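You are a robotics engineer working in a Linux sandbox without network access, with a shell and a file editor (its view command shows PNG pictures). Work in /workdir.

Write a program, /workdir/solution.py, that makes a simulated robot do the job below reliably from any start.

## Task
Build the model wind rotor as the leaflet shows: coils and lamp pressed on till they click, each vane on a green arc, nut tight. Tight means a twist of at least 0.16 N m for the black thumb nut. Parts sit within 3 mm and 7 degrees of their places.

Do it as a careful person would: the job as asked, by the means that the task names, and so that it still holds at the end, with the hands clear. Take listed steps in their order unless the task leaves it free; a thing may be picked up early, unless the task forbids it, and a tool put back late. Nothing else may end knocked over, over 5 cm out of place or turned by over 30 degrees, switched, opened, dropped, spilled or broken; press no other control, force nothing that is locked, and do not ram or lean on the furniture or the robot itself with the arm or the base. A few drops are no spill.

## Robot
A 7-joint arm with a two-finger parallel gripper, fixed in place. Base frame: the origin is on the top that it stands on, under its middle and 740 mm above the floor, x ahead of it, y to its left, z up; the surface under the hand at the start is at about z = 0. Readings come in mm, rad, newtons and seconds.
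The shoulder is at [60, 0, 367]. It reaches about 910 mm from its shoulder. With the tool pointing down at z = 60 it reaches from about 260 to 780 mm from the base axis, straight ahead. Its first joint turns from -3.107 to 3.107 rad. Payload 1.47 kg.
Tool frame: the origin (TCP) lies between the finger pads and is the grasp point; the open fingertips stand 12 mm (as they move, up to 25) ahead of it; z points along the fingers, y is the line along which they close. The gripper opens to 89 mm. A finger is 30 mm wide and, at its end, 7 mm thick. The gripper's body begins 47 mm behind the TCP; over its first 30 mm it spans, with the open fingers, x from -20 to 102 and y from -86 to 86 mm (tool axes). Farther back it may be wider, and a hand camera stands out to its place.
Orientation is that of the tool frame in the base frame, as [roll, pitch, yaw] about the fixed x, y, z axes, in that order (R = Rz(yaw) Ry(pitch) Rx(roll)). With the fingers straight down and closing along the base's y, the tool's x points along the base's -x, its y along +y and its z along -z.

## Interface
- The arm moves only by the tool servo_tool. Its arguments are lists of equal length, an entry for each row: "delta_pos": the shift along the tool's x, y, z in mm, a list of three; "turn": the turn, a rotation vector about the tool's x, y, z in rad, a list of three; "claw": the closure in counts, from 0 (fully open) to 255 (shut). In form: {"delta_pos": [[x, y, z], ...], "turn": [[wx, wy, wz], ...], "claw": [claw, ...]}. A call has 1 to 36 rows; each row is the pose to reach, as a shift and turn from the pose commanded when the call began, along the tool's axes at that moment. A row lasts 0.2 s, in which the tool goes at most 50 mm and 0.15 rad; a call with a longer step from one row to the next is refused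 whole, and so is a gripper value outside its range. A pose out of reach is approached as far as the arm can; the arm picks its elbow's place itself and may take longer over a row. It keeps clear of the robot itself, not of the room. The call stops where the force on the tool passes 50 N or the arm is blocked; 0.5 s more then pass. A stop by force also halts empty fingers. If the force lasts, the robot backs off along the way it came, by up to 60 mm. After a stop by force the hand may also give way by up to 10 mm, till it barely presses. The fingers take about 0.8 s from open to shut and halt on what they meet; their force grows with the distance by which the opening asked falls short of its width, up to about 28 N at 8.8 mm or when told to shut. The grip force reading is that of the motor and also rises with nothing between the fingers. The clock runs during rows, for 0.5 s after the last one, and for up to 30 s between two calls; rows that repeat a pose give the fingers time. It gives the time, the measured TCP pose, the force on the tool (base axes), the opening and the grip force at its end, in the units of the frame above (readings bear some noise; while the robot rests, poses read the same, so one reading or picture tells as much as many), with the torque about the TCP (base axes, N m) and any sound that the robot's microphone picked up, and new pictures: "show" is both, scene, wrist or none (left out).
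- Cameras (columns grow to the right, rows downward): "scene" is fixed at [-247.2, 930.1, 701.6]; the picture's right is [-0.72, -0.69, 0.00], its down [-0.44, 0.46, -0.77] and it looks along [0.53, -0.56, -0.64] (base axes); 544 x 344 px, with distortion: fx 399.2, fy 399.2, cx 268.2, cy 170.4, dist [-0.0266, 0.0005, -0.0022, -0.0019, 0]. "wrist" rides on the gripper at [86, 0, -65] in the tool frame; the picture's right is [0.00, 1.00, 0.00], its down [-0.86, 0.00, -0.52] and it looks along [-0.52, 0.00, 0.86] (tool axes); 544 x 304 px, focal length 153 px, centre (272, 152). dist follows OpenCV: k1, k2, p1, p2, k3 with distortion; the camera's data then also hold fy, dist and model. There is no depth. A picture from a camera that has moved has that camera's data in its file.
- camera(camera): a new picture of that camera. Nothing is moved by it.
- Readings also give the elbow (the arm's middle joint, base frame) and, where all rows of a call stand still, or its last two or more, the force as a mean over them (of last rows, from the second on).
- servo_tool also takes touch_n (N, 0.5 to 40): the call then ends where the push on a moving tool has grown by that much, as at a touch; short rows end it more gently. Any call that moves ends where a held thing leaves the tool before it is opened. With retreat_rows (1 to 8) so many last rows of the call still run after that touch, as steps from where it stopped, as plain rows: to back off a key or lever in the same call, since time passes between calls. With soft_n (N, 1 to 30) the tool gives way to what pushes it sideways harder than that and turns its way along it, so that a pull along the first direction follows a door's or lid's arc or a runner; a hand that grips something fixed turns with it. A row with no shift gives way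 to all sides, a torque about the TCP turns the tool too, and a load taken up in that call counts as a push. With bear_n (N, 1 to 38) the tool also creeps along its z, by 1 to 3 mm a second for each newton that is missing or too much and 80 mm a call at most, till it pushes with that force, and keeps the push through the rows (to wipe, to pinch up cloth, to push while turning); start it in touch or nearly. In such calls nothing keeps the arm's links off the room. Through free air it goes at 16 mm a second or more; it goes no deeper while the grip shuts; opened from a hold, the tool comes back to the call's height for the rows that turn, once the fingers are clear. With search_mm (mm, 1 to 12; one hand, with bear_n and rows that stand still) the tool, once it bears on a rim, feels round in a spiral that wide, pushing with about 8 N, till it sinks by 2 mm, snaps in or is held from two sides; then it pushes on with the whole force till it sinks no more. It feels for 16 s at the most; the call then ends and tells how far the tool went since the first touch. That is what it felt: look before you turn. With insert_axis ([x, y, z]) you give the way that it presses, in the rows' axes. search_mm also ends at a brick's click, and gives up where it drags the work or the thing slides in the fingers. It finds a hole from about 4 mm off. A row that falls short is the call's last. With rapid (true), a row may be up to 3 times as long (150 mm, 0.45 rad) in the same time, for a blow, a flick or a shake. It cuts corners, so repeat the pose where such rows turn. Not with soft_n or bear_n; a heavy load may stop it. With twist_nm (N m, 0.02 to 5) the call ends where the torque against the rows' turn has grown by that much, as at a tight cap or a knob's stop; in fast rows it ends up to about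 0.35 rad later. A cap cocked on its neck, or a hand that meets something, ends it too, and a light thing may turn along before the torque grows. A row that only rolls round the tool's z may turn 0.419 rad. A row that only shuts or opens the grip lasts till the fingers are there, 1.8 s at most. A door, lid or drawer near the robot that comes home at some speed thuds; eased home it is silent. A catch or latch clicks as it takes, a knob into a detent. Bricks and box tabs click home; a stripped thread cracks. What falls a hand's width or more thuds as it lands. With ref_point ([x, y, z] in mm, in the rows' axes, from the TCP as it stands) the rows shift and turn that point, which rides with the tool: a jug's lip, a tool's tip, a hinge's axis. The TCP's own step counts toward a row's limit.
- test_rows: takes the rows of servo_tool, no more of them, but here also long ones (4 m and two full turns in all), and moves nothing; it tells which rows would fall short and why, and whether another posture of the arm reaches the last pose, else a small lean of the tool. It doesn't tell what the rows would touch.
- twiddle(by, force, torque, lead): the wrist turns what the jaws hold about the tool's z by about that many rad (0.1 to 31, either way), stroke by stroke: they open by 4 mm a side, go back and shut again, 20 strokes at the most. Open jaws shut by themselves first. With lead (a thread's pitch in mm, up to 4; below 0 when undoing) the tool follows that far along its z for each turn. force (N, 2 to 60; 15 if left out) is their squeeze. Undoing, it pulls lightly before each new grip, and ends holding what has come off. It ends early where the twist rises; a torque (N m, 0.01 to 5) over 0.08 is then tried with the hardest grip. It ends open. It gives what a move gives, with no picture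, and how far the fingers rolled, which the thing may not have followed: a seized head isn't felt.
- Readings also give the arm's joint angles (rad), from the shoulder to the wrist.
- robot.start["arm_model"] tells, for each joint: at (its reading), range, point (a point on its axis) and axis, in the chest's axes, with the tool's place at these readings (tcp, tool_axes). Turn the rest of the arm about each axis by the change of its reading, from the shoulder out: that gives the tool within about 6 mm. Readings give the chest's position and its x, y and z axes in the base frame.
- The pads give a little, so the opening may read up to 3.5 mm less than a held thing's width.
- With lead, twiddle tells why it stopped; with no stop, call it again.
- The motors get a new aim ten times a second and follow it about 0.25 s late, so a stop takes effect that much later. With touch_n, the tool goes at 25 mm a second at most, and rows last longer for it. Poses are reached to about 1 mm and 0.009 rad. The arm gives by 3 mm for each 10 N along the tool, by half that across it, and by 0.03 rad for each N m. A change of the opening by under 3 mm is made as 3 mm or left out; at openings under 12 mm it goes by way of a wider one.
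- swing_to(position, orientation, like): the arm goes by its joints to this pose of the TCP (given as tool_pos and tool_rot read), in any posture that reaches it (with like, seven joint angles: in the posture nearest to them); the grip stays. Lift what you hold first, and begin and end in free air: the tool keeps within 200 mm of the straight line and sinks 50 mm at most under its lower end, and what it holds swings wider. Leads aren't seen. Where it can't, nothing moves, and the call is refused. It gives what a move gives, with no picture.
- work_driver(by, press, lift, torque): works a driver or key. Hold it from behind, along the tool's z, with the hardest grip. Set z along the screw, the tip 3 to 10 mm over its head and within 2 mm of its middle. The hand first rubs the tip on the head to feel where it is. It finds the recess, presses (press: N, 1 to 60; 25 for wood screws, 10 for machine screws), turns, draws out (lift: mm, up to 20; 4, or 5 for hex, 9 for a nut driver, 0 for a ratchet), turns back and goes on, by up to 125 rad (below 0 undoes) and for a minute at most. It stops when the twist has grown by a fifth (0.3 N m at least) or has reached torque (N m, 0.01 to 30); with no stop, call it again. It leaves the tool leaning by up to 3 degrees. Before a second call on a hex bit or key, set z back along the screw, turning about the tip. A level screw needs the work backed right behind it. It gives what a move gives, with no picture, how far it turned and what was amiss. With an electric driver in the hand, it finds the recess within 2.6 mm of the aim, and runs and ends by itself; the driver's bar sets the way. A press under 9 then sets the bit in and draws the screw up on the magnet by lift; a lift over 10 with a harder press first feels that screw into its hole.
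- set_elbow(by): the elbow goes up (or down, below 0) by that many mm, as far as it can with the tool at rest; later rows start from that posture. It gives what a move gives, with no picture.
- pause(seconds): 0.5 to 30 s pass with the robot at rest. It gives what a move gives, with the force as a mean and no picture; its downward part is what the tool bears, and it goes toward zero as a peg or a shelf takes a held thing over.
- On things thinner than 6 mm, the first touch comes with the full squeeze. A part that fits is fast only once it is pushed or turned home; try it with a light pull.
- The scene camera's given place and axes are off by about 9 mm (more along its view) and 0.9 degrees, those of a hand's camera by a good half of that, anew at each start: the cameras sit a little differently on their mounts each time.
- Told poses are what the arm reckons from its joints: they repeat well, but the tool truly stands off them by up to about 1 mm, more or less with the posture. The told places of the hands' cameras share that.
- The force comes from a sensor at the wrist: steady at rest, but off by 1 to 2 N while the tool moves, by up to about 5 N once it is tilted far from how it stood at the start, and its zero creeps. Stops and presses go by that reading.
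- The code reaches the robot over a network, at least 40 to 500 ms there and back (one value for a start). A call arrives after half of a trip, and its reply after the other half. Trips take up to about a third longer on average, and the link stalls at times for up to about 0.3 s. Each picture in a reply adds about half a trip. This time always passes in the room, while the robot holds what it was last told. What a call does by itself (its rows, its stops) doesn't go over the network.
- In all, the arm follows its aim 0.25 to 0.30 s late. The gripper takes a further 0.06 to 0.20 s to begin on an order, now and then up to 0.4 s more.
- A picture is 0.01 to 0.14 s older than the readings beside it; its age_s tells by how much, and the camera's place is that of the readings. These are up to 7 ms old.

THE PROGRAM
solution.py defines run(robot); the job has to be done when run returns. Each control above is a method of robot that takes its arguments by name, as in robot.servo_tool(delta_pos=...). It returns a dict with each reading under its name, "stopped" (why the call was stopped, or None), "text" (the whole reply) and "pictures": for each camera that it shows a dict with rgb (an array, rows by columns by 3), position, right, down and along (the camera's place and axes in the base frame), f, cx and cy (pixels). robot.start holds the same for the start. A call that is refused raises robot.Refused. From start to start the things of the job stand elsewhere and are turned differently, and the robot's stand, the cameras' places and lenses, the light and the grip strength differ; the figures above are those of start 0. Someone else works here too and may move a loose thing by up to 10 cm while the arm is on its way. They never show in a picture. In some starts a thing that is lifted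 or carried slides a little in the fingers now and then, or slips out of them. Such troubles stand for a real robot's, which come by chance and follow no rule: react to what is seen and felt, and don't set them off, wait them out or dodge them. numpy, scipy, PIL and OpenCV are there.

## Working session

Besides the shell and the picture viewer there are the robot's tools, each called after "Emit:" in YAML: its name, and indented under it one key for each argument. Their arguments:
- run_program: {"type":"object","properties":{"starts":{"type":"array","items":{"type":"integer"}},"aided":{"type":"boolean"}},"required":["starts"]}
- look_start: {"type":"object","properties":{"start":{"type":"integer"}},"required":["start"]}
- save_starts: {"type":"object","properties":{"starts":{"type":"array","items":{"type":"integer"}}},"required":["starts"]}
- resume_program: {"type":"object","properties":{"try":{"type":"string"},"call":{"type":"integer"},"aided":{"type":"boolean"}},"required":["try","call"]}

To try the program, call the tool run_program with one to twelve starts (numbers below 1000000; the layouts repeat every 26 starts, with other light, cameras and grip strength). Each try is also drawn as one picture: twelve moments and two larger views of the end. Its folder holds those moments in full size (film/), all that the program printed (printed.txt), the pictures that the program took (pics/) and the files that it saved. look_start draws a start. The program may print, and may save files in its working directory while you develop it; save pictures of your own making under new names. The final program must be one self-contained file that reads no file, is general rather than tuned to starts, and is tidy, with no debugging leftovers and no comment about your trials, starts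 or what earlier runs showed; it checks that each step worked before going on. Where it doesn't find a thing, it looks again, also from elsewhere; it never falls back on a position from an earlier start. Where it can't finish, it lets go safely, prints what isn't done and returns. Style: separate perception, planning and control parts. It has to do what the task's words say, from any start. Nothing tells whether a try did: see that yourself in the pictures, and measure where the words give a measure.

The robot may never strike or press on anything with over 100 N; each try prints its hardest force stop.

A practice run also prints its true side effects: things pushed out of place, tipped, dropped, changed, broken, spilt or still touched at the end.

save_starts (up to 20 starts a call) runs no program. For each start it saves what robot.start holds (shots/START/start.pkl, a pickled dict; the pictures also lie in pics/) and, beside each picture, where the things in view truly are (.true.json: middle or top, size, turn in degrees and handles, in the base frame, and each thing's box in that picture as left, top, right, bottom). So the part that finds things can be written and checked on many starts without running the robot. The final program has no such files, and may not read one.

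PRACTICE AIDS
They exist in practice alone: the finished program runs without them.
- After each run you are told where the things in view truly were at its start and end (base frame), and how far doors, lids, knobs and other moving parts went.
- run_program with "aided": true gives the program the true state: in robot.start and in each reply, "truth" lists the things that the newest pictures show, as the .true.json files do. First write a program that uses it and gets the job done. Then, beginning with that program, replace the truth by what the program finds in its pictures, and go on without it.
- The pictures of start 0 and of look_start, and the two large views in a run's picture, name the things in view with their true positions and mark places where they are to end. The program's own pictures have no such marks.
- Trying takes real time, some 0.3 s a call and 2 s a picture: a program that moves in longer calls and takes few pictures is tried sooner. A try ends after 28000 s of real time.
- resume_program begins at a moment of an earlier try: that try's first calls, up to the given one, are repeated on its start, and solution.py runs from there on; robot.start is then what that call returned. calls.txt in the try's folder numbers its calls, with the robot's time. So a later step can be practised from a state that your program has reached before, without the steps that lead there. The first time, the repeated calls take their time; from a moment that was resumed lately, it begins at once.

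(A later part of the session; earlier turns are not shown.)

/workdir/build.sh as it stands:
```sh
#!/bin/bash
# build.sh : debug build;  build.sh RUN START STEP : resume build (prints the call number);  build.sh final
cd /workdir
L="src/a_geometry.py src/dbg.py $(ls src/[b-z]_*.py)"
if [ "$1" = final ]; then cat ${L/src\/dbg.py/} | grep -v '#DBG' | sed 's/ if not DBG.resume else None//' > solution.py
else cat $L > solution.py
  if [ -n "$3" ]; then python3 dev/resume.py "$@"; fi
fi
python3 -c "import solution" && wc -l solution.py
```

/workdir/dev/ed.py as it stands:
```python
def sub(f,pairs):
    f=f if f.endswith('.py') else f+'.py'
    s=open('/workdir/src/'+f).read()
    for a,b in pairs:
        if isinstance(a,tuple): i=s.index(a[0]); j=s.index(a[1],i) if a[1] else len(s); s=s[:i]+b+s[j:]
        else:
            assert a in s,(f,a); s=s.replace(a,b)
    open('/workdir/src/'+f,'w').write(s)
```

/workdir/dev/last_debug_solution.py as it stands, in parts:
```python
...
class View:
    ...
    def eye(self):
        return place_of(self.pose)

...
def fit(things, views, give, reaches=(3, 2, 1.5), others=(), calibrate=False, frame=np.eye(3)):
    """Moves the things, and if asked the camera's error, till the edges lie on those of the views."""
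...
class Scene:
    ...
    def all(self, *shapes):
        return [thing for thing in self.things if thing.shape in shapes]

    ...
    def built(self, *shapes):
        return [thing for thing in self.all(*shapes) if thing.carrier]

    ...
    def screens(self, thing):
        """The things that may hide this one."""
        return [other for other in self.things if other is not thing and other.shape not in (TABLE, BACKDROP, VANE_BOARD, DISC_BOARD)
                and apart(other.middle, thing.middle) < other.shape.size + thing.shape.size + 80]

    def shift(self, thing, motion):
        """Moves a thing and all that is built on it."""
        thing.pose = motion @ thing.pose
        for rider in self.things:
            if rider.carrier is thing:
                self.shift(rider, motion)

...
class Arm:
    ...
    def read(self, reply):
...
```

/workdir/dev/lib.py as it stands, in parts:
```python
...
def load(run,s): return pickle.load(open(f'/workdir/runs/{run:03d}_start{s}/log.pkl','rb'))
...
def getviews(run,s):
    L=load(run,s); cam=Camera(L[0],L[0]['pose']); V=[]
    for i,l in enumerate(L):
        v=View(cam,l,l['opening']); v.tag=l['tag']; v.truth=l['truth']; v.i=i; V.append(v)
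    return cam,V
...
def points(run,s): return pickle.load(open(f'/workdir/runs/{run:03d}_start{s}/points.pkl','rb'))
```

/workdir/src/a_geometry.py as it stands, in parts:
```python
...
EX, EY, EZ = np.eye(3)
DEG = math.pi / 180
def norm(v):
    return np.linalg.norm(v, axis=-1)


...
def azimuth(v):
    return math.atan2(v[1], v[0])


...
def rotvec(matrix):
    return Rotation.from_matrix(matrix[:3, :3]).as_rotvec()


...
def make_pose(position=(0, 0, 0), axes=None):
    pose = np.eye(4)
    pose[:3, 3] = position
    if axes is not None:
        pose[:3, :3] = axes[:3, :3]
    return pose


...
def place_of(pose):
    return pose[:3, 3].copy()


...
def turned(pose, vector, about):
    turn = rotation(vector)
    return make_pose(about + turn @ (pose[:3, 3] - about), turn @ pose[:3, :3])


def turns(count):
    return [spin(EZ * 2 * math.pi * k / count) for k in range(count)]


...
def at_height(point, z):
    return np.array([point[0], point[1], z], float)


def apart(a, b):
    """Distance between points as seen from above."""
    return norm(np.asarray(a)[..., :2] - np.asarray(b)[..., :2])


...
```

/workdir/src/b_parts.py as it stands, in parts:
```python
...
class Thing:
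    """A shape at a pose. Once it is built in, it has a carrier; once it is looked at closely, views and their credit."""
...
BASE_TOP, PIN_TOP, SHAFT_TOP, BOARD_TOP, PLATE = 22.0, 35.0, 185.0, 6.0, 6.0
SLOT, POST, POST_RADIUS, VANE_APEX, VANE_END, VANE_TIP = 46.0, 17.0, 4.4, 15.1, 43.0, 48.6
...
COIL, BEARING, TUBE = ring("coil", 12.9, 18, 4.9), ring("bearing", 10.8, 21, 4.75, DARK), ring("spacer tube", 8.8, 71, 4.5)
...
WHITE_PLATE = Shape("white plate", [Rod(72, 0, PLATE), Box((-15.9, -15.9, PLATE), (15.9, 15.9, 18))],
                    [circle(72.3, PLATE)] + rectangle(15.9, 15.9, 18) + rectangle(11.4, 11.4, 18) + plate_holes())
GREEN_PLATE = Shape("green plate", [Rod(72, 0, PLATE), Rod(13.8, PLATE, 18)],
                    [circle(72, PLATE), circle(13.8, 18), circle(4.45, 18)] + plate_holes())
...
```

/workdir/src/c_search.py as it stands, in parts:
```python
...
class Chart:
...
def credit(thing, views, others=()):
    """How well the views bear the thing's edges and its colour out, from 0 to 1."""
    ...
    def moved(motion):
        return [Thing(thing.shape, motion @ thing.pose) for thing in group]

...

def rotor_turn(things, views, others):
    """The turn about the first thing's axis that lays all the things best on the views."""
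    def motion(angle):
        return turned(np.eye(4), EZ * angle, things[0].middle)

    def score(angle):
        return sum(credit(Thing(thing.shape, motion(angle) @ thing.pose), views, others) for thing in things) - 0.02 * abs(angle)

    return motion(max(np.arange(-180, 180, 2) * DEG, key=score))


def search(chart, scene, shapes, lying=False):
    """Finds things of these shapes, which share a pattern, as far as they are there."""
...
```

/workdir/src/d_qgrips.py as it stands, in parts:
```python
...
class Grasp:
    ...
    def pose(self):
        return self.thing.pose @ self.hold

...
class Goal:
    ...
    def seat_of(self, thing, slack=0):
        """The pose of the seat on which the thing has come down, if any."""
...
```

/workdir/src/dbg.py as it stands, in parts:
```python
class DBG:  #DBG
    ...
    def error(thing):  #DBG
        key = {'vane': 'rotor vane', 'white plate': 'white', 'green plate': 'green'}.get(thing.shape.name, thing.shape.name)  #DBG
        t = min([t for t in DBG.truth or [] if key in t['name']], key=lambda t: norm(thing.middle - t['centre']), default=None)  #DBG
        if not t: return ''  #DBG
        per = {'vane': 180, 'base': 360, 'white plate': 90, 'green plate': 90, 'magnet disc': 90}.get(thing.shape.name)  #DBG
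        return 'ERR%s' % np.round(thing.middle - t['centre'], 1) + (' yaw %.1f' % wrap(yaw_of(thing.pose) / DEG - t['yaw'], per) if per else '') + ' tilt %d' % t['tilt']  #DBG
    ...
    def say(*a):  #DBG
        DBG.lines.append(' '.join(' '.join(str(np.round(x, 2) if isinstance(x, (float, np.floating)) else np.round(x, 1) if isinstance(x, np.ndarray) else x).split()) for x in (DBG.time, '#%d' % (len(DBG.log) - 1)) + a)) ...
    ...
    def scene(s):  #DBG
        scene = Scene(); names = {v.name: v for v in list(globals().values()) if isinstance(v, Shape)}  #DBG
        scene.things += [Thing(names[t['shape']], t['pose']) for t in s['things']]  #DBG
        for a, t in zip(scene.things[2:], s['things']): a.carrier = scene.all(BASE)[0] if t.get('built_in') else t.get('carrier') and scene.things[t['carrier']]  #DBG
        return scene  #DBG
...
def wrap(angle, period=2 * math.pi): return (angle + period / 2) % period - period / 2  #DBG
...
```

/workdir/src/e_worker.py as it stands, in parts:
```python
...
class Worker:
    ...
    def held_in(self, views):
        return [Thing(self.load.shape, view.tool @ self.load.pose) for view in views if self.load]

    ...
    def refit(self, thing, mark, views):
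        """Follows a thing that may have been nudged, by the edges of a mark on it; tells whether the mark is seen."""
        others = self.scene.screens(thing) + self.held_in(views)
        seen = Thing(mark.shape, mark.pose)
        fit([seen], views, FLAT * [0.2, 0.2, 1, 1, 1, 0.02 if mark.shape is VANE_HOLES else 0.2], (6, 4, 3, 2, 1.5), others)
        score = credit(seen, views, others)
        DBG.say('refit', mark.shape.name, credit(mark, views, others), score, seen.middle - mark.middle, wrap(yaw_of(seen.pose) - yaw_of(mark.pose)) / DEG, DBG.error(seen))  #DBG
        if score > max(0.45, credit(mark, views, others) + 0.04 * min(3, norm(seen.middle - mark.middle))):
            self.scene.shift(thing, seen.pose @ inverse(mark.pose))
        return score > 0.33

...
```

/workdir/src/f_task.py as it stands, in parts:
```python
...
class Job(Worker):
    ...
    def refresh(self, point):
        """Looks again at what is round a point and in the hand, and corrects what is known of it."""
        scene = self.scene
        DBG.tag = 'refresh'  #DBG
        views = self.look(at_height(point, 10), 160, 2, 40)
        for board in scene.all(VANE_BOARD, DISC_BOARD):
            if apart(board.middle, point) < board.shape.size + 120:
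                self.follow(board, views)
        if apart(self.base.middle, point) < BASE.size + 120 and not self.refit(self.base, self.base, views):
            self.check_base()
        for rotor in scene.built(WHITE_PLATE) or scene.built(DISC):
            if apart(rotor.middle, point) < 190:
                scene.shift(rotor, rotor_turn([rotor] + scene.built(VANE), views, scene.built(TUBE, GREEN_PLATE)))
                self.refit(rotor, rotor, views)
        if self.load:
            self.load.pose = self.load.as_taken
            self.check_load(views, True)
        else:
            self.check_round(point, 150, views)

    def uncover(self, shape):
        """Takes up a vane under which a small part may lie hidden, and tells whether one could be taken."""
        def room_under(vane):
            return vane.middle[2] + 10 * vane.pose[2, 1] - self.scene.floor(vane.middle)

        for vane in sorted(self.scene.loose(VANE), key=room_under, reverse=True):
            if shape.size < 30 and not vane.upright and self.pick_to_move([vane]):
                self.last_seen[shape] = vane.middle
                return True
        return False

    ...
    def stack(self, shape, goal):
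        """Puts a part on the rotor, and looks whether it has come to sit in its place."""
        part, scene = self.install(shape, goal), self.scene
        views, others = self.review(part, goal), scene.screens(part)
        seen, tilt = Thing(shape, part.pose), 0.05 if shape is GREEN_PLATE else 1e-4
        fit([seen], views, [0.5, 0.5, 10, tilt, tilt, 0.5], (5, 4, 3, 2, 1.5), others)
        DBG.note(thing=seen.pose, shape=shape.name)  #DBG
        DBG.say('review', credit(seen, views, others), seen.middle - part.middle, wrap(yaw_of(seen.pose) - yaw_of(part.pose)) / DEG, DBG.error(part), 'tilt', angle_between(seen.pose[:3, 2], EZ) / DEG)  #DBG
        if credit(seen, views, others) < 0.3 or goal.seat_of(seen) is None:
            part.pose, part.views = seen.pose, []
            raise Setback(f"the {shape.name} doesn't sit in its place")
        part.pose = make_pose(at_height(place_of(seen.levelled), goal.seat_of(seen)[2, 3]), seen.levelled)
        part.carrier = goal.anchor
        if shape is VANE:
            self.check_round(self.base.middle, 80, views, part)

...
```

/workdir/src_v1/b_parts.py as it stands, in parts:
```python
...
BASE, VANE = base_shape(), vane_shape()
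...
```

```bash
cd /workdir && cat > dev/g4.py <<'EOF'
exec(open('/workdir/dev/lib.py').read())
import re
for s in (149,151,150,152,153,154,157,158):
    cam,V=getviews(37,s); P=points(37,s); L=load(37,s); say=open(f'/workdir/runs/037_start{s}/say.txt').read()
    for k in (10,11,12,13):
        vars(cam).update(P[k+1]['camera']); sc=DBG.scene(P[k+1])
        views=[v for v,l in zip(V,L) if l['step']==k and l['tag']=='review'][-2:]
        plate=sc.built(WHITE_PLATE)[0]; seats=[plate.pose@turn@make_pose((SLOT,0,PLATE+VANE_END)) for turn in turns(4)]
        vanes=[Thing(VANE,p) for p in seats if any(apart(place_of(p),v.middle)<20 for v in sc.built(VANE))]
        rest=[t for t in sc.screens(plate) if t.shape is not VANE or not t.carrier]
        def sc_(a,things):
            m=turned(np.eye(4),EZ*a*DEG,plate.middle); T=[Thing(t.shape,m@t.pose) for t in [plate]+vanes]
            return sum(credit(t,views,rest+[o for o in T if o is not t]) for t in T if t.shape in things)
        A=np.arange(-5,5.1,.5); cv=np.array([sc_(a,[VANE]) for a in A]); cp=np.array([sc_(a,[WHITE_PLATE]) for a in A])
        tw=[]
        for v in vanes:
            seen=Thing(VANE,v.pose); fit([seen],views,[3,3,1,1e-4,1e-4,.05],(4,3,2,1.5),rest+[o for o in vanes if o is not v])
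            tw.append(wrap(azimuth(seen.middle-plate.middle)-azimuth(v.middle-plate.middle))/DEG)
        seg=re.search(r'===== %d vane\n(.*?)=====' % k,say,re.S).group(1); rf=re.findall(r'refit white plate (\S+) (\S+) .*\] (\S+)',seg)[-1]
        print(s,k,'refit',*rf,'| vanes %.1f (%.2f) plate %.1f (range %.2f) both %.1f'%(A[cv.argmax()],cv.max()/len(vanes),A[cp.argmax()],np.ptp(cp),A[(cv+cp).argmax()]),'fits',np.round(tw,1),'mean %.1f'%np.mean(tw))
    print('     green review',re.findall(r'review .*',re.search(r'===== 14.*?\n(.*?)=====',say,re.S).group(1)))
EOF
OMP_NUM_THREADS=1 timeout 550 python3 dev/g4.py
```

```text
149 10 refit 0.77 0.84 0.07 | vanes -0.5 (0.65) plate 0.0 (range 0.27) both -0.5 fits [-0.4] mean -0.4
149 11 refit 0.78 0.86 -0.48 | vanes -0.5 (0.57) plate 0.0 (range 0.21) both -0.5 fits [-0.5 -0.8] mean -0.6
149 12 refit 0.66 0.81 -1.2 | vanes -0.5 (0.54) plate 0.0 (range 0.16) both -0.5 fits [-0.6 -1.   0.3] mean -0.4
149 13 refit 0.77 0.78 0.35 | vanes -1.5 (0.56) plate -1.5 (range 0.09) both -1.5 fits [-1.4 -2.2 -1.  -1.1] mean -1.4
     green review ['review 0.54 [-0.4 -1.3 1.1] -2.16 ']
151 10 refit 0.77 0.8 0.57 | vanes 0.0 (0.63) plate 0.0 (range 0.23) both 0.0 fits [-0.2] mean -0.2
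151 11 refit 0.48 0.82 -0.65 | vanes 0.0 (0.52) plate 0.0 (range 0.20) both 0.0 fits [-0.  -0.2] mean -0.1
151 12 refit 0.75 0.81 -0.25 | vanes 0.5 (0.56) plate 0.0 (range 0.18) both 0.5 fits [0.1 0.1 0.6] mean 0.3
151 13 refit 0.78 0.79 -1.04 | vanes 0.0 (0.60) plate 0.0 (range 0.08) both 0.0 fits [-0.  -0.1 -0.5 -0.1] mean -0.2
     green review ['review 0.49 [1. 0.2 2.3] -1.02 ']
150 10 refit 0.61 0.71 -0.2 | vanes -0.5 (0.55) plate 0.0 (range 0.19) both 0.0 fits [-0.4] mean -0.4
150 11 refit 0.67 0.68 0.15 | vanes 0.0 (0.52) plate 0.0 (range 0.13) both 0.0 fits [-0.4 -0.4] mean -0.4
150 12 refit 0.68 0.7 0.8 | vanes -1.0 (0.50) plate -2.0 (range 0.11) both -1.0 fits [-0.5 -1.  -0.6] mean -0.7
150 13 refit 0.65 0.72 -0.64 | vanes 0.0 (0.51) plate 0.0 (range 0.08) both 0.0 fits [-0.1 -0.2 -0.1 -0.2] mean -0.1
     green review ['review 0.73 [ 0.2 -1. -0.4] 0.15 ']
152 10 refit 0.73 0.79 -0.26 | vanes -0.5 (0.49) plate 0.0 (range 0.23) both 0.0 fits [-0.6] mean -0.6
152 11 refit 0.61 0.82 0.53 | vanes 0.0 (0.56) plate 0.0 (range 0.21) both 0.0 fits [-0.6  1.1] mean 0.3
152 12 refit 0.81 0.81 -0.54 | vanes 0.0 (0.55) plate 0.0 (range 0.14) both 0.0 fits [ 0.1 -0.   0.9] mean 0.3
152 13 refit 0.73 0.79 -1.09 | vanes 0.5 (0.55) plate 0.5 (range 0.07) both 0.5 fits [ 0.4 -0.3  0.9  0.9] mean 0.4
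     green review ['review 0.79 [-0.3 0.2 -0.9] 0.4 ']
153 10 refit 0.75 0.83 0.21 | vanes 0.0 (0.68) plate 0.0 (range 0.26) both 0.0 fits [-0.2] mean -0.2
153 11 refit 0.76 0.81 -0.14 | vanes 0.0 (0.49) plate 0.0 (range 0.20) both 0.0 fits [ 0.2 -0.3] mean -0.0
153 12 refit 0.74 0.83 -0.4 | vanes 0.0 (0.53) plate 0.0 (range 0.17) both 0.0 fits [ 0.3 -0.3  1.4] mean 0.4
153 13 refit 0.68 0.75 1.14 | vanes -1.0 (0.58) plate -0.5 (range 0.07) both -1.0 fits [-0.9 -1.7 -1.2 -0.3] mean -1.0
     green review ['review 0.77 [ 0.2 -0.2 -0.7] 0.21 ']
154 10 refit 0.78 0.82 -0.02 | vanes -0.5 (0.58) plate 0.0 (range 0.24) both -0.5 fits [-0.2] mean -0.2
154 11 refit 0.67 0.79 -0.04 | vanes 0.5 (0.58) plate 0.0 (range 0.20) both 0.5 fits [0.  0.8] mean 0.4
154 12 refit 0.82 0.83 -0.33 | vanes 0.0 (0.49) plate 0.0 (range 0.14) both 0.0 fits [-0.2 -0.5  1.1] mean 0.1
154 13 refit 0.8 0.8 -0.1 | vanes -0.5 (0.51) plate -0.5 (range 0.09) both -0.5 fits [-0.8 -1.3 -0.8  0.6] mean -0.6
     green review ['review 0.78 [-0.2 -0.1 -0.7] -0.71 ']
157 10 refit 0.7 0.84 -0.17 | vanes -1.0 (0.41) plate 0.0 (range 0.26) both -0.5 fits [-1.2] mean -1.2
157 11 refit 0.78 0.81 -0.13 | vanes 0.0 (0.45) plate 0.0 (range 0.20) both 0.0 fits [-0.8  0.2] mean -0.3
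157 12 refit 0.69 0.77 0.28 | vanes 0.0 (0.48) plate 0.0 (range 0.12) both 0.0 fits [-1.3 -0.  -0.2] mean -0.5
157 13 refit 0.48 0.79 -0.36 | vanes 0.5 (0.52) plate -0.5 (range 0.05) both 0.5 fits [-0.9  0.4  0.4  0.1] mean 0.0
     green review ['review 0.8 [ 0.1 0.7 -1. ] 0.11 ']
158 10 refit 0.69 0.71 0.17 | vanes 0.0 (0.61) plate 0.0 (range 0.16) both 0.0 fits [-0.1] mean -0.1
158 11 refit 0.68 0.71 -0.24 | vanes 0.0 (0.55) plate -0.5 (range 0.16) both 0.0 fits [0.2 0.8] mean 0.5
158 12 refit 0.68 0.76 -0.51 | vanes 0.0 (0.48) plate 0.0 (range 0.14) both 0.0 fits [0.  0.3 0.8] mean 0.4
158 13 refit 0.56 0.73 -1.7 | vanes 1.0 (0.53) plate 1.0 (range 0.09) both 1.0 fits [1.4 1.2 1.6 1.2] mean 1.3
     green review ['review 0.72 [-0.2 -0.5 -1. ] -0.02 ']
```

```bash
cd /workdir && sed -n 1,215p src/c_search.py; tail -5 src/c_perception.py
```

```text
# ======================================================================================
# Perception: finding things in a chart of the table
# ======================================================================================

def band(inner, outer, x0=0.0):
    return lambda x, y: (np.hypot(x - x0, y) >= inner) & (np.hypot(x - x0, y) < outer)


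def patch(half_x, y0, y1):
    return lambda x, y: (abs(x) < half_x) & (y > y0) & (y < y1)


def border(half_x, half_y, inner, outer):
    return lambda x, y: abs(np.maximum(abs(x) - half_x, abs(y) - half_y) - (inner + outer) / 2) < (outer - inner) / 2


class Pattern:
    """How a thing looks from above at height z: regions that have a tone and regions that lack one."""

    def __init__(self, z, size, period, has, lacks):
        self.z, self.size, self.has, self.lacks = z, size, has, lacks
        self.cell = 2 if size < 35 else 4 if size < 100 else 8
        self.yaws = np.arange(0, period, min(0.4, 1.5 * self.cell / size)) if period else [0.0]

    def kernel(self, region, yaw):
        count = math.ceil(self.size / self.cell) * 2 + 1
        x, y = np.meshgrid(*[(shares(3 * count) - 0.5) * count * self.cell] * 2)
        inside = region(x * math.cos(yaw) + y * math.sin(yaw), y * math.cos(yaw) - x * math.sin(yaw))
        return (inside.reshape(count, 3, count, 3).sum((1, 3)) / inside.sum()).astype(np.float32)

    def match(self, maps):
        """For each cell of the tones' maps, the pattern's best score and the yaw that gives it."""
        scores, yaws = 0, 0
        for yaw in self.yaws:
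            means = np.array([cv2.filter2D(maps[tone], -1, self.kernel(region, yaw), borderType=cv2.BORDER_CONSTANT)
                              for tone, region in self.has + self.lacks])
            score = means[:len(self.has)].prod(0) * (1 - means[len(self.has):]).prod(0)
            scores, yaws = np.maximum(score, scores), np.where(score > scores, yaw, yaws)
        return scores, yaws


class Chart:
    """The tones of the table from above, merged from several views, in cells of 2 mm."""

    def __init__(self, views, low, high, screens=()):
        self.views, self.screens, self.layers = views, screens, {}
        self.low = np.array(low[:2], float)
        self.counts = np.ceil((np.array(high[:2]) - self.low) / 8).astype(int) * 4

    def grid(self, z, cell):
        x, y = (self.low[k] + (np.arange(self.counts[k] * 2 // cell) + 0.5) * cell for k in (0, 1))
        return np.stack(np.broadcast_arrays(x[None], y[:, None], z), -1)

    def layer(self, z):
        if z not in self.layers:
            coarse, fine = self.grid(z, 8), self.grid(z, 2)
            total, weights = np.zeros(fine.shape[:2] + (len(TONES),), np.float32), np.full(fine.shape[:2], 1e-9)
            for view in self.views:
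                steep = unit(view.eye - coarse)[..., 2]
                seen = steep > 0.4
                seen[seen] = view.shows(coarse[seen], self.screens)
                weight = cv2.resize(ndimage.binary_erosion(seen, border_value=1) * steep ** (6 if z < 40 else 1), None, fx=4, fy=4)
                used = weight > 0
                uv = view.project(fine[used])
                total[used] += np.hstack([sample(some, uv) for some in np.dsplit(view.tones, 3)]) * weight[used, None]
                weights += weight
            self.layers[z] = (total / weights[..., None]).clip(0, 1).astype(np.float32)
        return self.layers[z]

    def find(self, pattern, count, known=()):
        """The likeliest places of the pattern outside the known things, as (score, flat pose)."""
        grid, maps, found = self.grid(0, pattern.cell), {}, []
        free = np.ones(grid.shape[:2], np.uint8)
        for thing in known:
            corners = (thing.points[:, :2] - self.low) / pattern.cell
            cv2.fillConvexPoly(free, cv2.convexHull(corners.astype(np.int32)), 0)
        for tone, _ in pattern.has + pattern.lacks:
            layer = self.layer(pattern.z)[..., TONES.index(tone)]
            maps[tone] = cv2.resize(layer, free.shape[::-1], interpolation=cv2.INTER_AREA) * free
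        for turn in range(count):
            if turn == 0 or pattern.cell > 2:
                scores, yaws = pattern.match(maps)
            scores *= free
            best = np.unravel_index(scores.argmax(), scores.shape)
            found.append((scores[best], flat_pose(grid[best], yaws[best])))
            local = carry(inverse(found[-1][1]), grid)
            free[norm(local) < 18] = 0
            tone, region = pattern.has[0]
            maps[tone][ndimage.binary_dilation(region(local[..., 0], local[..., 1]), iterations=2)] *= 0.3
        return [(score, pose) for score, pose in found if score > 0.04]


def board_pattern(bare):
    return Pattern(12, 235, math.pi, [("wood", border(135, 155, -18, -2))] + [("wood", border(135, 155, -bare, -2))] * 2,
                   [("wood", border(135, 155, 2, 18))] * 2)


def round_pattern(z, inner, outer, *tones):
    around = band(outer + 3, outer * 1.2 + 7)
    return Pattern(z, outer * 1.2 + 7, 0, [(tone, band(inner, outer - 1)) for tone in tones] + [("ground", around)],
                   [(tones[0], around)])


def lying_vane(z, half_length):
    return Pattern(z, 62, math.pi, [("green", patch(half_length, -19, 19))] * 2, [("green", border(43, 21, 4, 12))])


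LYING_LAMP = Pattern(21, 26, 2 * math.pi, [("yellow", band(0, 8, 7)), ("white", band(0, 8, -9))],
                     [("yellow", band(20, 26)), ("white", band(20, 26))])
LYING_VANE = lying_vane(21, 42)
DARK_RING, YELLOW_RING = round_pattern(21, 0, 13.5, "dark", "spot"), round_pattern(21, 0, 11, "yellow")
PATTERNS = {GREEN_PLATE: round_pattern(12, 0, 72, "green"), WHITE_PLATE: round_pattern(12, 20, 72, "white"),
            DISC: Pattern(12, 70, 0, [("dark", band(0, 26)), ("dark", band(45, 52)), ("ground", band(55, 68))], [("ground", band(0, 50))]),
            BASE: Pattern(21, 150, math.pi, [("slate", border(100, 75, -30, -2)), ("ground", border(100, 75, 3, 18))], []),
            COLLAR: round_pattern(12, 4, 11, "red"),
            TUBE: Pattern(75, 18, 0, [("spot", band(0, 8)), ("ground", band(11, 17))], [("ground", band(0, 7)), ("spot", band(11, 17))]),
            COIL: DARK_RING, NUT: DARK_RING, BEARING: YELLOW_RING, LAMP: YELLOW_RING,
            VANE_BOARD: board_pattern(135), DISC_BOARD: board_pattern(18)}
LYING_PATTERNS = {VANE: LYING_VANE, LAMP: LYING_LAMP}
FALLEN_PATTERNS = {plate: Pattern(28, 100, 0, [(tone, band(18, plate.radius - 8))] * 2, [(tone, band(plate.radius + 8, plate.radius + 25))])
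                   for plate, tone in ((GREEN_PLATE, "green"), (WHITE_PLATE, "white"), (DISC, "dark"))}

# Turns about a shape's own axis that a pattern cannot tell apart.
QUARTER = np.arange(0, 90, 15) * DEG
LOOKALIKE_TURNS = {BASE: (0, math.pi), VANE_BOARD: (0, math.pi), VANE: np.arange(8) * math.pi / 4,
                   GREEN_PLATE: QUARTER, WHITE_PLATE: QUARTER, DISC: QUARTER}

# The share of a part in some tone at which it is ruled out, and at which it is fully believed.
TINTS = {VANE: ("green", 0.02, 0.09), GREEN_PLATE: ("green", 0.2, 0.5), COLLAR: ("red", 0.1, 0.4), NUT: ("dark", 0.1, 0.4),
         LAMP: ("yellow", 0.1, 0.3), BEARING: ("yellow", 0.1, 0.3), COIL: ("green", 0.25, 0.1), TUBE: ("green", 0.9, 0.6)}
LYING_TINTS = {**TINTS, VANE: ("green", 0.5, 0.97), TUBE: ("spot", 0.1, 0.4)}
TABLE_COLOUR = np.array([0.454, 0.5, 0.507])  # as a share of white


def best_views(thing, views, screens, count=3):
    points = carry(thing.pose, thing.shape.points[::1 + len(thing.shape.points) // 30])
    points = points[points[:, 2] < points[:, 2].min() + 100]
    worth = [view.shows(points, screens).mean() ** 2 / norm(view.eye - points.mean(0)) ** 2 for view in views]
    return [views[k] for k in np.argsort(worth)[::-1][:count] if worth[k] >= 0.25 * max(worth)]


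def share_of(tone, points, views, others):
    """How much of the tone the views show at these points."""
    found = [sample(view.tones[..., TONES.index(tone)], view.project(points[view.shows(points, others)])) for view in views]
    return np.concatenate(found + [[0]]).clip(0, 1).mean()


def credit(thing, views, others=()):
    """How well the views bear the thing's edges and its colour out, from 0 to 1."""
    score = np.mean([agreement(thing, view, others) for view in views]) * ramp(thing.points[:, 2].min(), -13, -3)
    if thing.shape is TUBE:  # its sides mirror the table, and any two parallel lines would pass for them
        ends = credit(Thing(TUBE_ENDS, thing.pose), views, others)
        score = max(score, ends) if thing.upright else min(score, 1.3 * ends)
    if thing.shape in TINTS:
        tone, none, full = (TINTS if thing.upright else LYING_TINTS)[thing.shape]
        score *= ramp(share_of(tone, carry(thing.pose, thing.shape.core), views, others), none, full)
        if tone in ("yellow", "red"):  # a fold in a rag has its own colour all round it
            around = thing.middle + heading(2 * math.pi * shares(24)) * 1.7 * thing.shape.size
            score *= ramp(share_of(tone, around, views, others), 0.35, 0.15)
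    return score


def face_base(base, views):
    """Turns the base round if the lamp's pin and its label show at the opposite corner."""
    corner = np.array([(x, y, BASE_TOP) for x in range(34, 88) for y in range(-69, -48)])
    base.pose = max((base.pose @ turn for turn in turns(2)),
                    key=lambda pose: np.median([sample(view.rgb, view.project(carry(pose, corner))).std(0).sum() for view in views]))


def settle(shape, poses, views, give, others=(), reach=4):
    """Fits the shape from each of the poses and their lookalikes, and returns the best (credit, thing)."""
    trials = [Thing(shape, turned(pose, pose[:3, 2] * turn, carry(pose, shape.middle)))
              for pose in poses for turn in LOOKALIKE_TURNS.get(shape, [0])]
    for thing in trials:
        fit([thing], views, give, np.geomspace(reach, 2, 4), others)
    best = max(trials, key=lambda thing: credit(thing, views, others))
    fit([best], views, give, (2, 1.5), others)
    return credit(best, views, others), best


def track(group, views, span):
    """The motion of the group's first thing, if it is seen to have slid by up to span with the rest on it; else None."""
    def moved(motion):
        return [Thing(thing.shape, motion @ thing.pose) for thing in group]

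    def score(motion):
        thing, *riders = moved(motion)
        return credit(thing, views, riders)

    def likeliest(angle):
        turn = turned(np.eye(4), EZ * angle, group[0].middle)
        thing, *riders = moved(turn)
        thing, *riders = moved(shifted(turn, shifts[sum(view.match(thing, shifts, riders) for view in views).argmax()]))
        fit([thing], views, FLAT, (4, 3, 2, 1.5), riders)
        return thing.pose @ inverse(group[0].pose)

    before = score(np.eye(4))
    if before > 0.55:
        return None
    shifts = np.array([(x, y, 0) for x, y in itertools.product(np.arange(-span, span, 2.5), repeat=2) if math.hypot(x, y) < span])
    motion = max(map(likeliest, (shares(group[0].shape.size / 10) - 0.5) * 0.5), key=score)
    DBG.say('track', group[0].shape.name, before, score(motion), moved(motion)[0].middle - group[0].middle, DBG.error(moved(motion)[0]))  #DBG
    return motion if score(motion) > max(0.45, before + 0.15) else None


def fallen_plate(thing, views, others):
    """The (credit, thing) of a plate that may have come down on other things and lie tilted."""
    rims = [Thing(RIMS[thing.shape], shifted(turned(thing.pose, lean / 80, thing.middle), EZ * height))
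            for height in (0, 20, 45) for lean in SIDESTEPS[:9]]
    for rim in rims:
        fit([rim], views, FREE * [1, 1, 3, 1, 1, 1], (20, 14, 10, 7, 5, 3, 2), others)
    return settle(thing.shape, [max(rims, key=lambda rim: credit(rim, views, others)).pose], views, FREE, others)

def agreement(thing, view, others=()):
    """The share of the thing's edges in sight that the picture bears out."""
    points, normals, cues = view.outline(thing, others)
    offsets, strength = view.nearest_edges(points, normals, cues, 1.5)
    return (strength * np.exp(-(offsets / 0.8) ** 2)).sum() / (len(points) + 3) / view.camera.clarity
```

```bash
cd /workdir && python3 - <<'EOF'
exec(open('/workdir/dev/ed.py').read())
sub('c_search.py',[('''def rotor_turn(things, views, others):
    """The turn about the first thing's axis that lays all the things best on the views."""''','''def rotor_turn(things, views, others, angles):
    """The turn about the first thing's axis, by one of the angles, that lays all the things best on the views."""'''),
('''        return sum(credit(Thing(thing.shape, motion(angle) @ thing.pose), views, others) for thing in things) - 0.02 * abs(angle)

    return motion(max(np.arange(-180, 180, 2) * DEG, key=score))''','''        moved = [Thing(thing.shape, motion(angle) @ thing.pose) for thing in things]
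        return sum(credit(thing, views, others + moved[:k] + moved[k + 1:]) for k, thing in enumerate(moved)) - 0.02 * abs(angle)

    return motion(max(angles, key=score))''')])
sub('e_worker.py',[('''        if score > max(0.45, credit(mark, views, others) + 0.04 * min(3, norm(seen.middle - mark.middle))):
''','''        gain = 0.33 if mark.shape is BASE and len(views) == 1 else 0.04 * min(3, norm(seen.middle - mark.middle))
        if score > max(0.45, credit(mark, views, others) + gain):
''')])
sub('f_task.py',[('''            if apart(rotor.middle, point) < 190:
                scene.shift(rotor, rotor_turn([rotor] + scene.built(VANE), views, scene.built(TUBE, GREEN_PLATE)))
                self.refit(rotor, rotor, views)
''','''            if apart(rotor.middle, point) < 190 and all(apart(rotor.middle, plate.middle) > 30 for plate in scene.all(GREEN_PLATE)):
                scene.shift(rotor, rotor_turn([rotor] + scene.built(VANE), views, scene.built(TUBE), np.arange(-180, 180, 2) * DEG))
                self.refit(rotor, rotor, views)
                self.align_rotor(views)
'''),
('''    def uncover(self, shape):''','''    def align_rotor(self, views):
        """Corrects the rotor's angle by its vanes, once they fill most of the holes that it was told by."""
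        vanes = self.scene.built(VANE)
        if len(vanes) > 2:
            plate = vanes[0].carrier
            turn = rotor_turn([plate] + vanes, views, self.scene.built(TUBE) + self.held_in(views), np.arange(-4, 4.1, 0.4) * DEG)
            self.scene.shift(plate, turn)
            DBG.say('aligned', rotvec(turn)[2] / DEG, DBG.error(plate))  #DBG

    def uncover(self, shape):'''),
('''        if credit(seen, views, others) < 0.3 or goal.seat_of(seen) is None:
''','''        seat = goal.seat_of(seen)
        if seat is None or credit(seen, views, others) < 0.3:
'''),
('''        part.pose = make_pose(at_height(place_of(seen.levelled), goal.seat_of(seen)[2, 3]), seen.levelled)
        part.carrier = goal.anchor
        if shape is VANE:
''','''        part.pose, part.carrier = make_pose(at_height(place_of(seen.levelled), seat[2, 3]), seen.levelled), goal.anchor
        if shape is VANE:
            part.pose = seat
            self.align_rotor(views)
''')])
EOF
./build.sh && grep -n -A22 "def stack" src/f_task.py | grep -v DBG; (T=250 OMP_NUM_THREADS=1 timeout 500 python3 dev/mock.py 4 2>&1 | tail -8 | cut -c1-200)
```

```text
2631 solution.py
268:    def stack(self, shape, goal):
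269-        """Puts a part on the rotor, and looks whether it has come to sit in its place."""
270-        part, scene = self.install(shape, goal), self.scene
271-        views, others = self.review(part, goal), scene.screens(part)
272-        seen, tilt = Thing(shape, part.pose), 0.05 if shape is GREEN_PLATE else 1e-4
273-        fit([seen], views, [0.5, 0.5, 10, tilt, tilt, 0.5], (5, 4, 3, 2, 1.5), others)
276-        seat = goal.seat_of(seen)
277-        if seat is None or credit(seen, views, others) < 0.3:
278-            part.pose, part.views = seen.pose, []
279-            raise Setback(f"the {shape.name} doesn't sit in its place")
280-        part.pose, part.carrier = make_pose(at_height(place_of(seen.levelled), seat[2, 3]), seen.levelled), goal.anchor
281-        if shape is VANE:
282-            part.pose = seat
283-            self.align_rotor(views)
284-            self.check_round(self.base.middle, 80, views, part)
285-
286-    def start_nut(self, shape, goal):
287-        """Turns the nut onto its thread under a light press, and tries it with a light pull."""
288-        arm = self.arm
289-        self.fetch(shape, goal)
290-        target = self.bring(goal)
4 cpu 54 sim 1133 calls 613 pics 138 noroute 0 The rotor is built. | 
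```

```bash
cd /workdir && ls && cp -r src src_v12 && wc -l src/* && cat build.sh && ls runs | tail -12
```

```text
build.sh
dev
pics
runs
shots
solution.py
src
src_v1
src_v10
src_v11
src_v2
src_v3
src_v4
src_v5
src_v6
src_v7
src_v8
src_v9
start0
v
   179 src/a_geometry.py
   243 src/b_parts.py
   182 src/c_perception.py
   452 src/c_search.py
   208 src/d_planning.py
   321 src/d_qgrips.py
    61 src/dbg.py
   130 src/e_control.py
   458 src/e_worker.py
   397 src/f_task.py
  2631 total
#!/bin/bash
# build.sh : debug build;  build.sh RUN START STEP : resume build (prints the call number);  build.sh final
cd /workdir
L="src/a_geometry.py src/dbg.py $(ls src/[b-z]_*.py)"
if [ "$1" = final ]; then cat ${L/src\/dbg.py/} | grep -v '#DBG' | sed 's/ if not DBG.resume else None//' > solution.py
else cat $L > solution.py
  if [ -n "$3" ]; then python3 dev/resume.py "$@"; fi
fi
python3 -c "import solution" && wc -l solution.py
035_start147
035_start148
035_start182
036_start182
037_start149
037_start150
037_start151
037_start152
037_start153
037_start154
037_start157
037_start158
```

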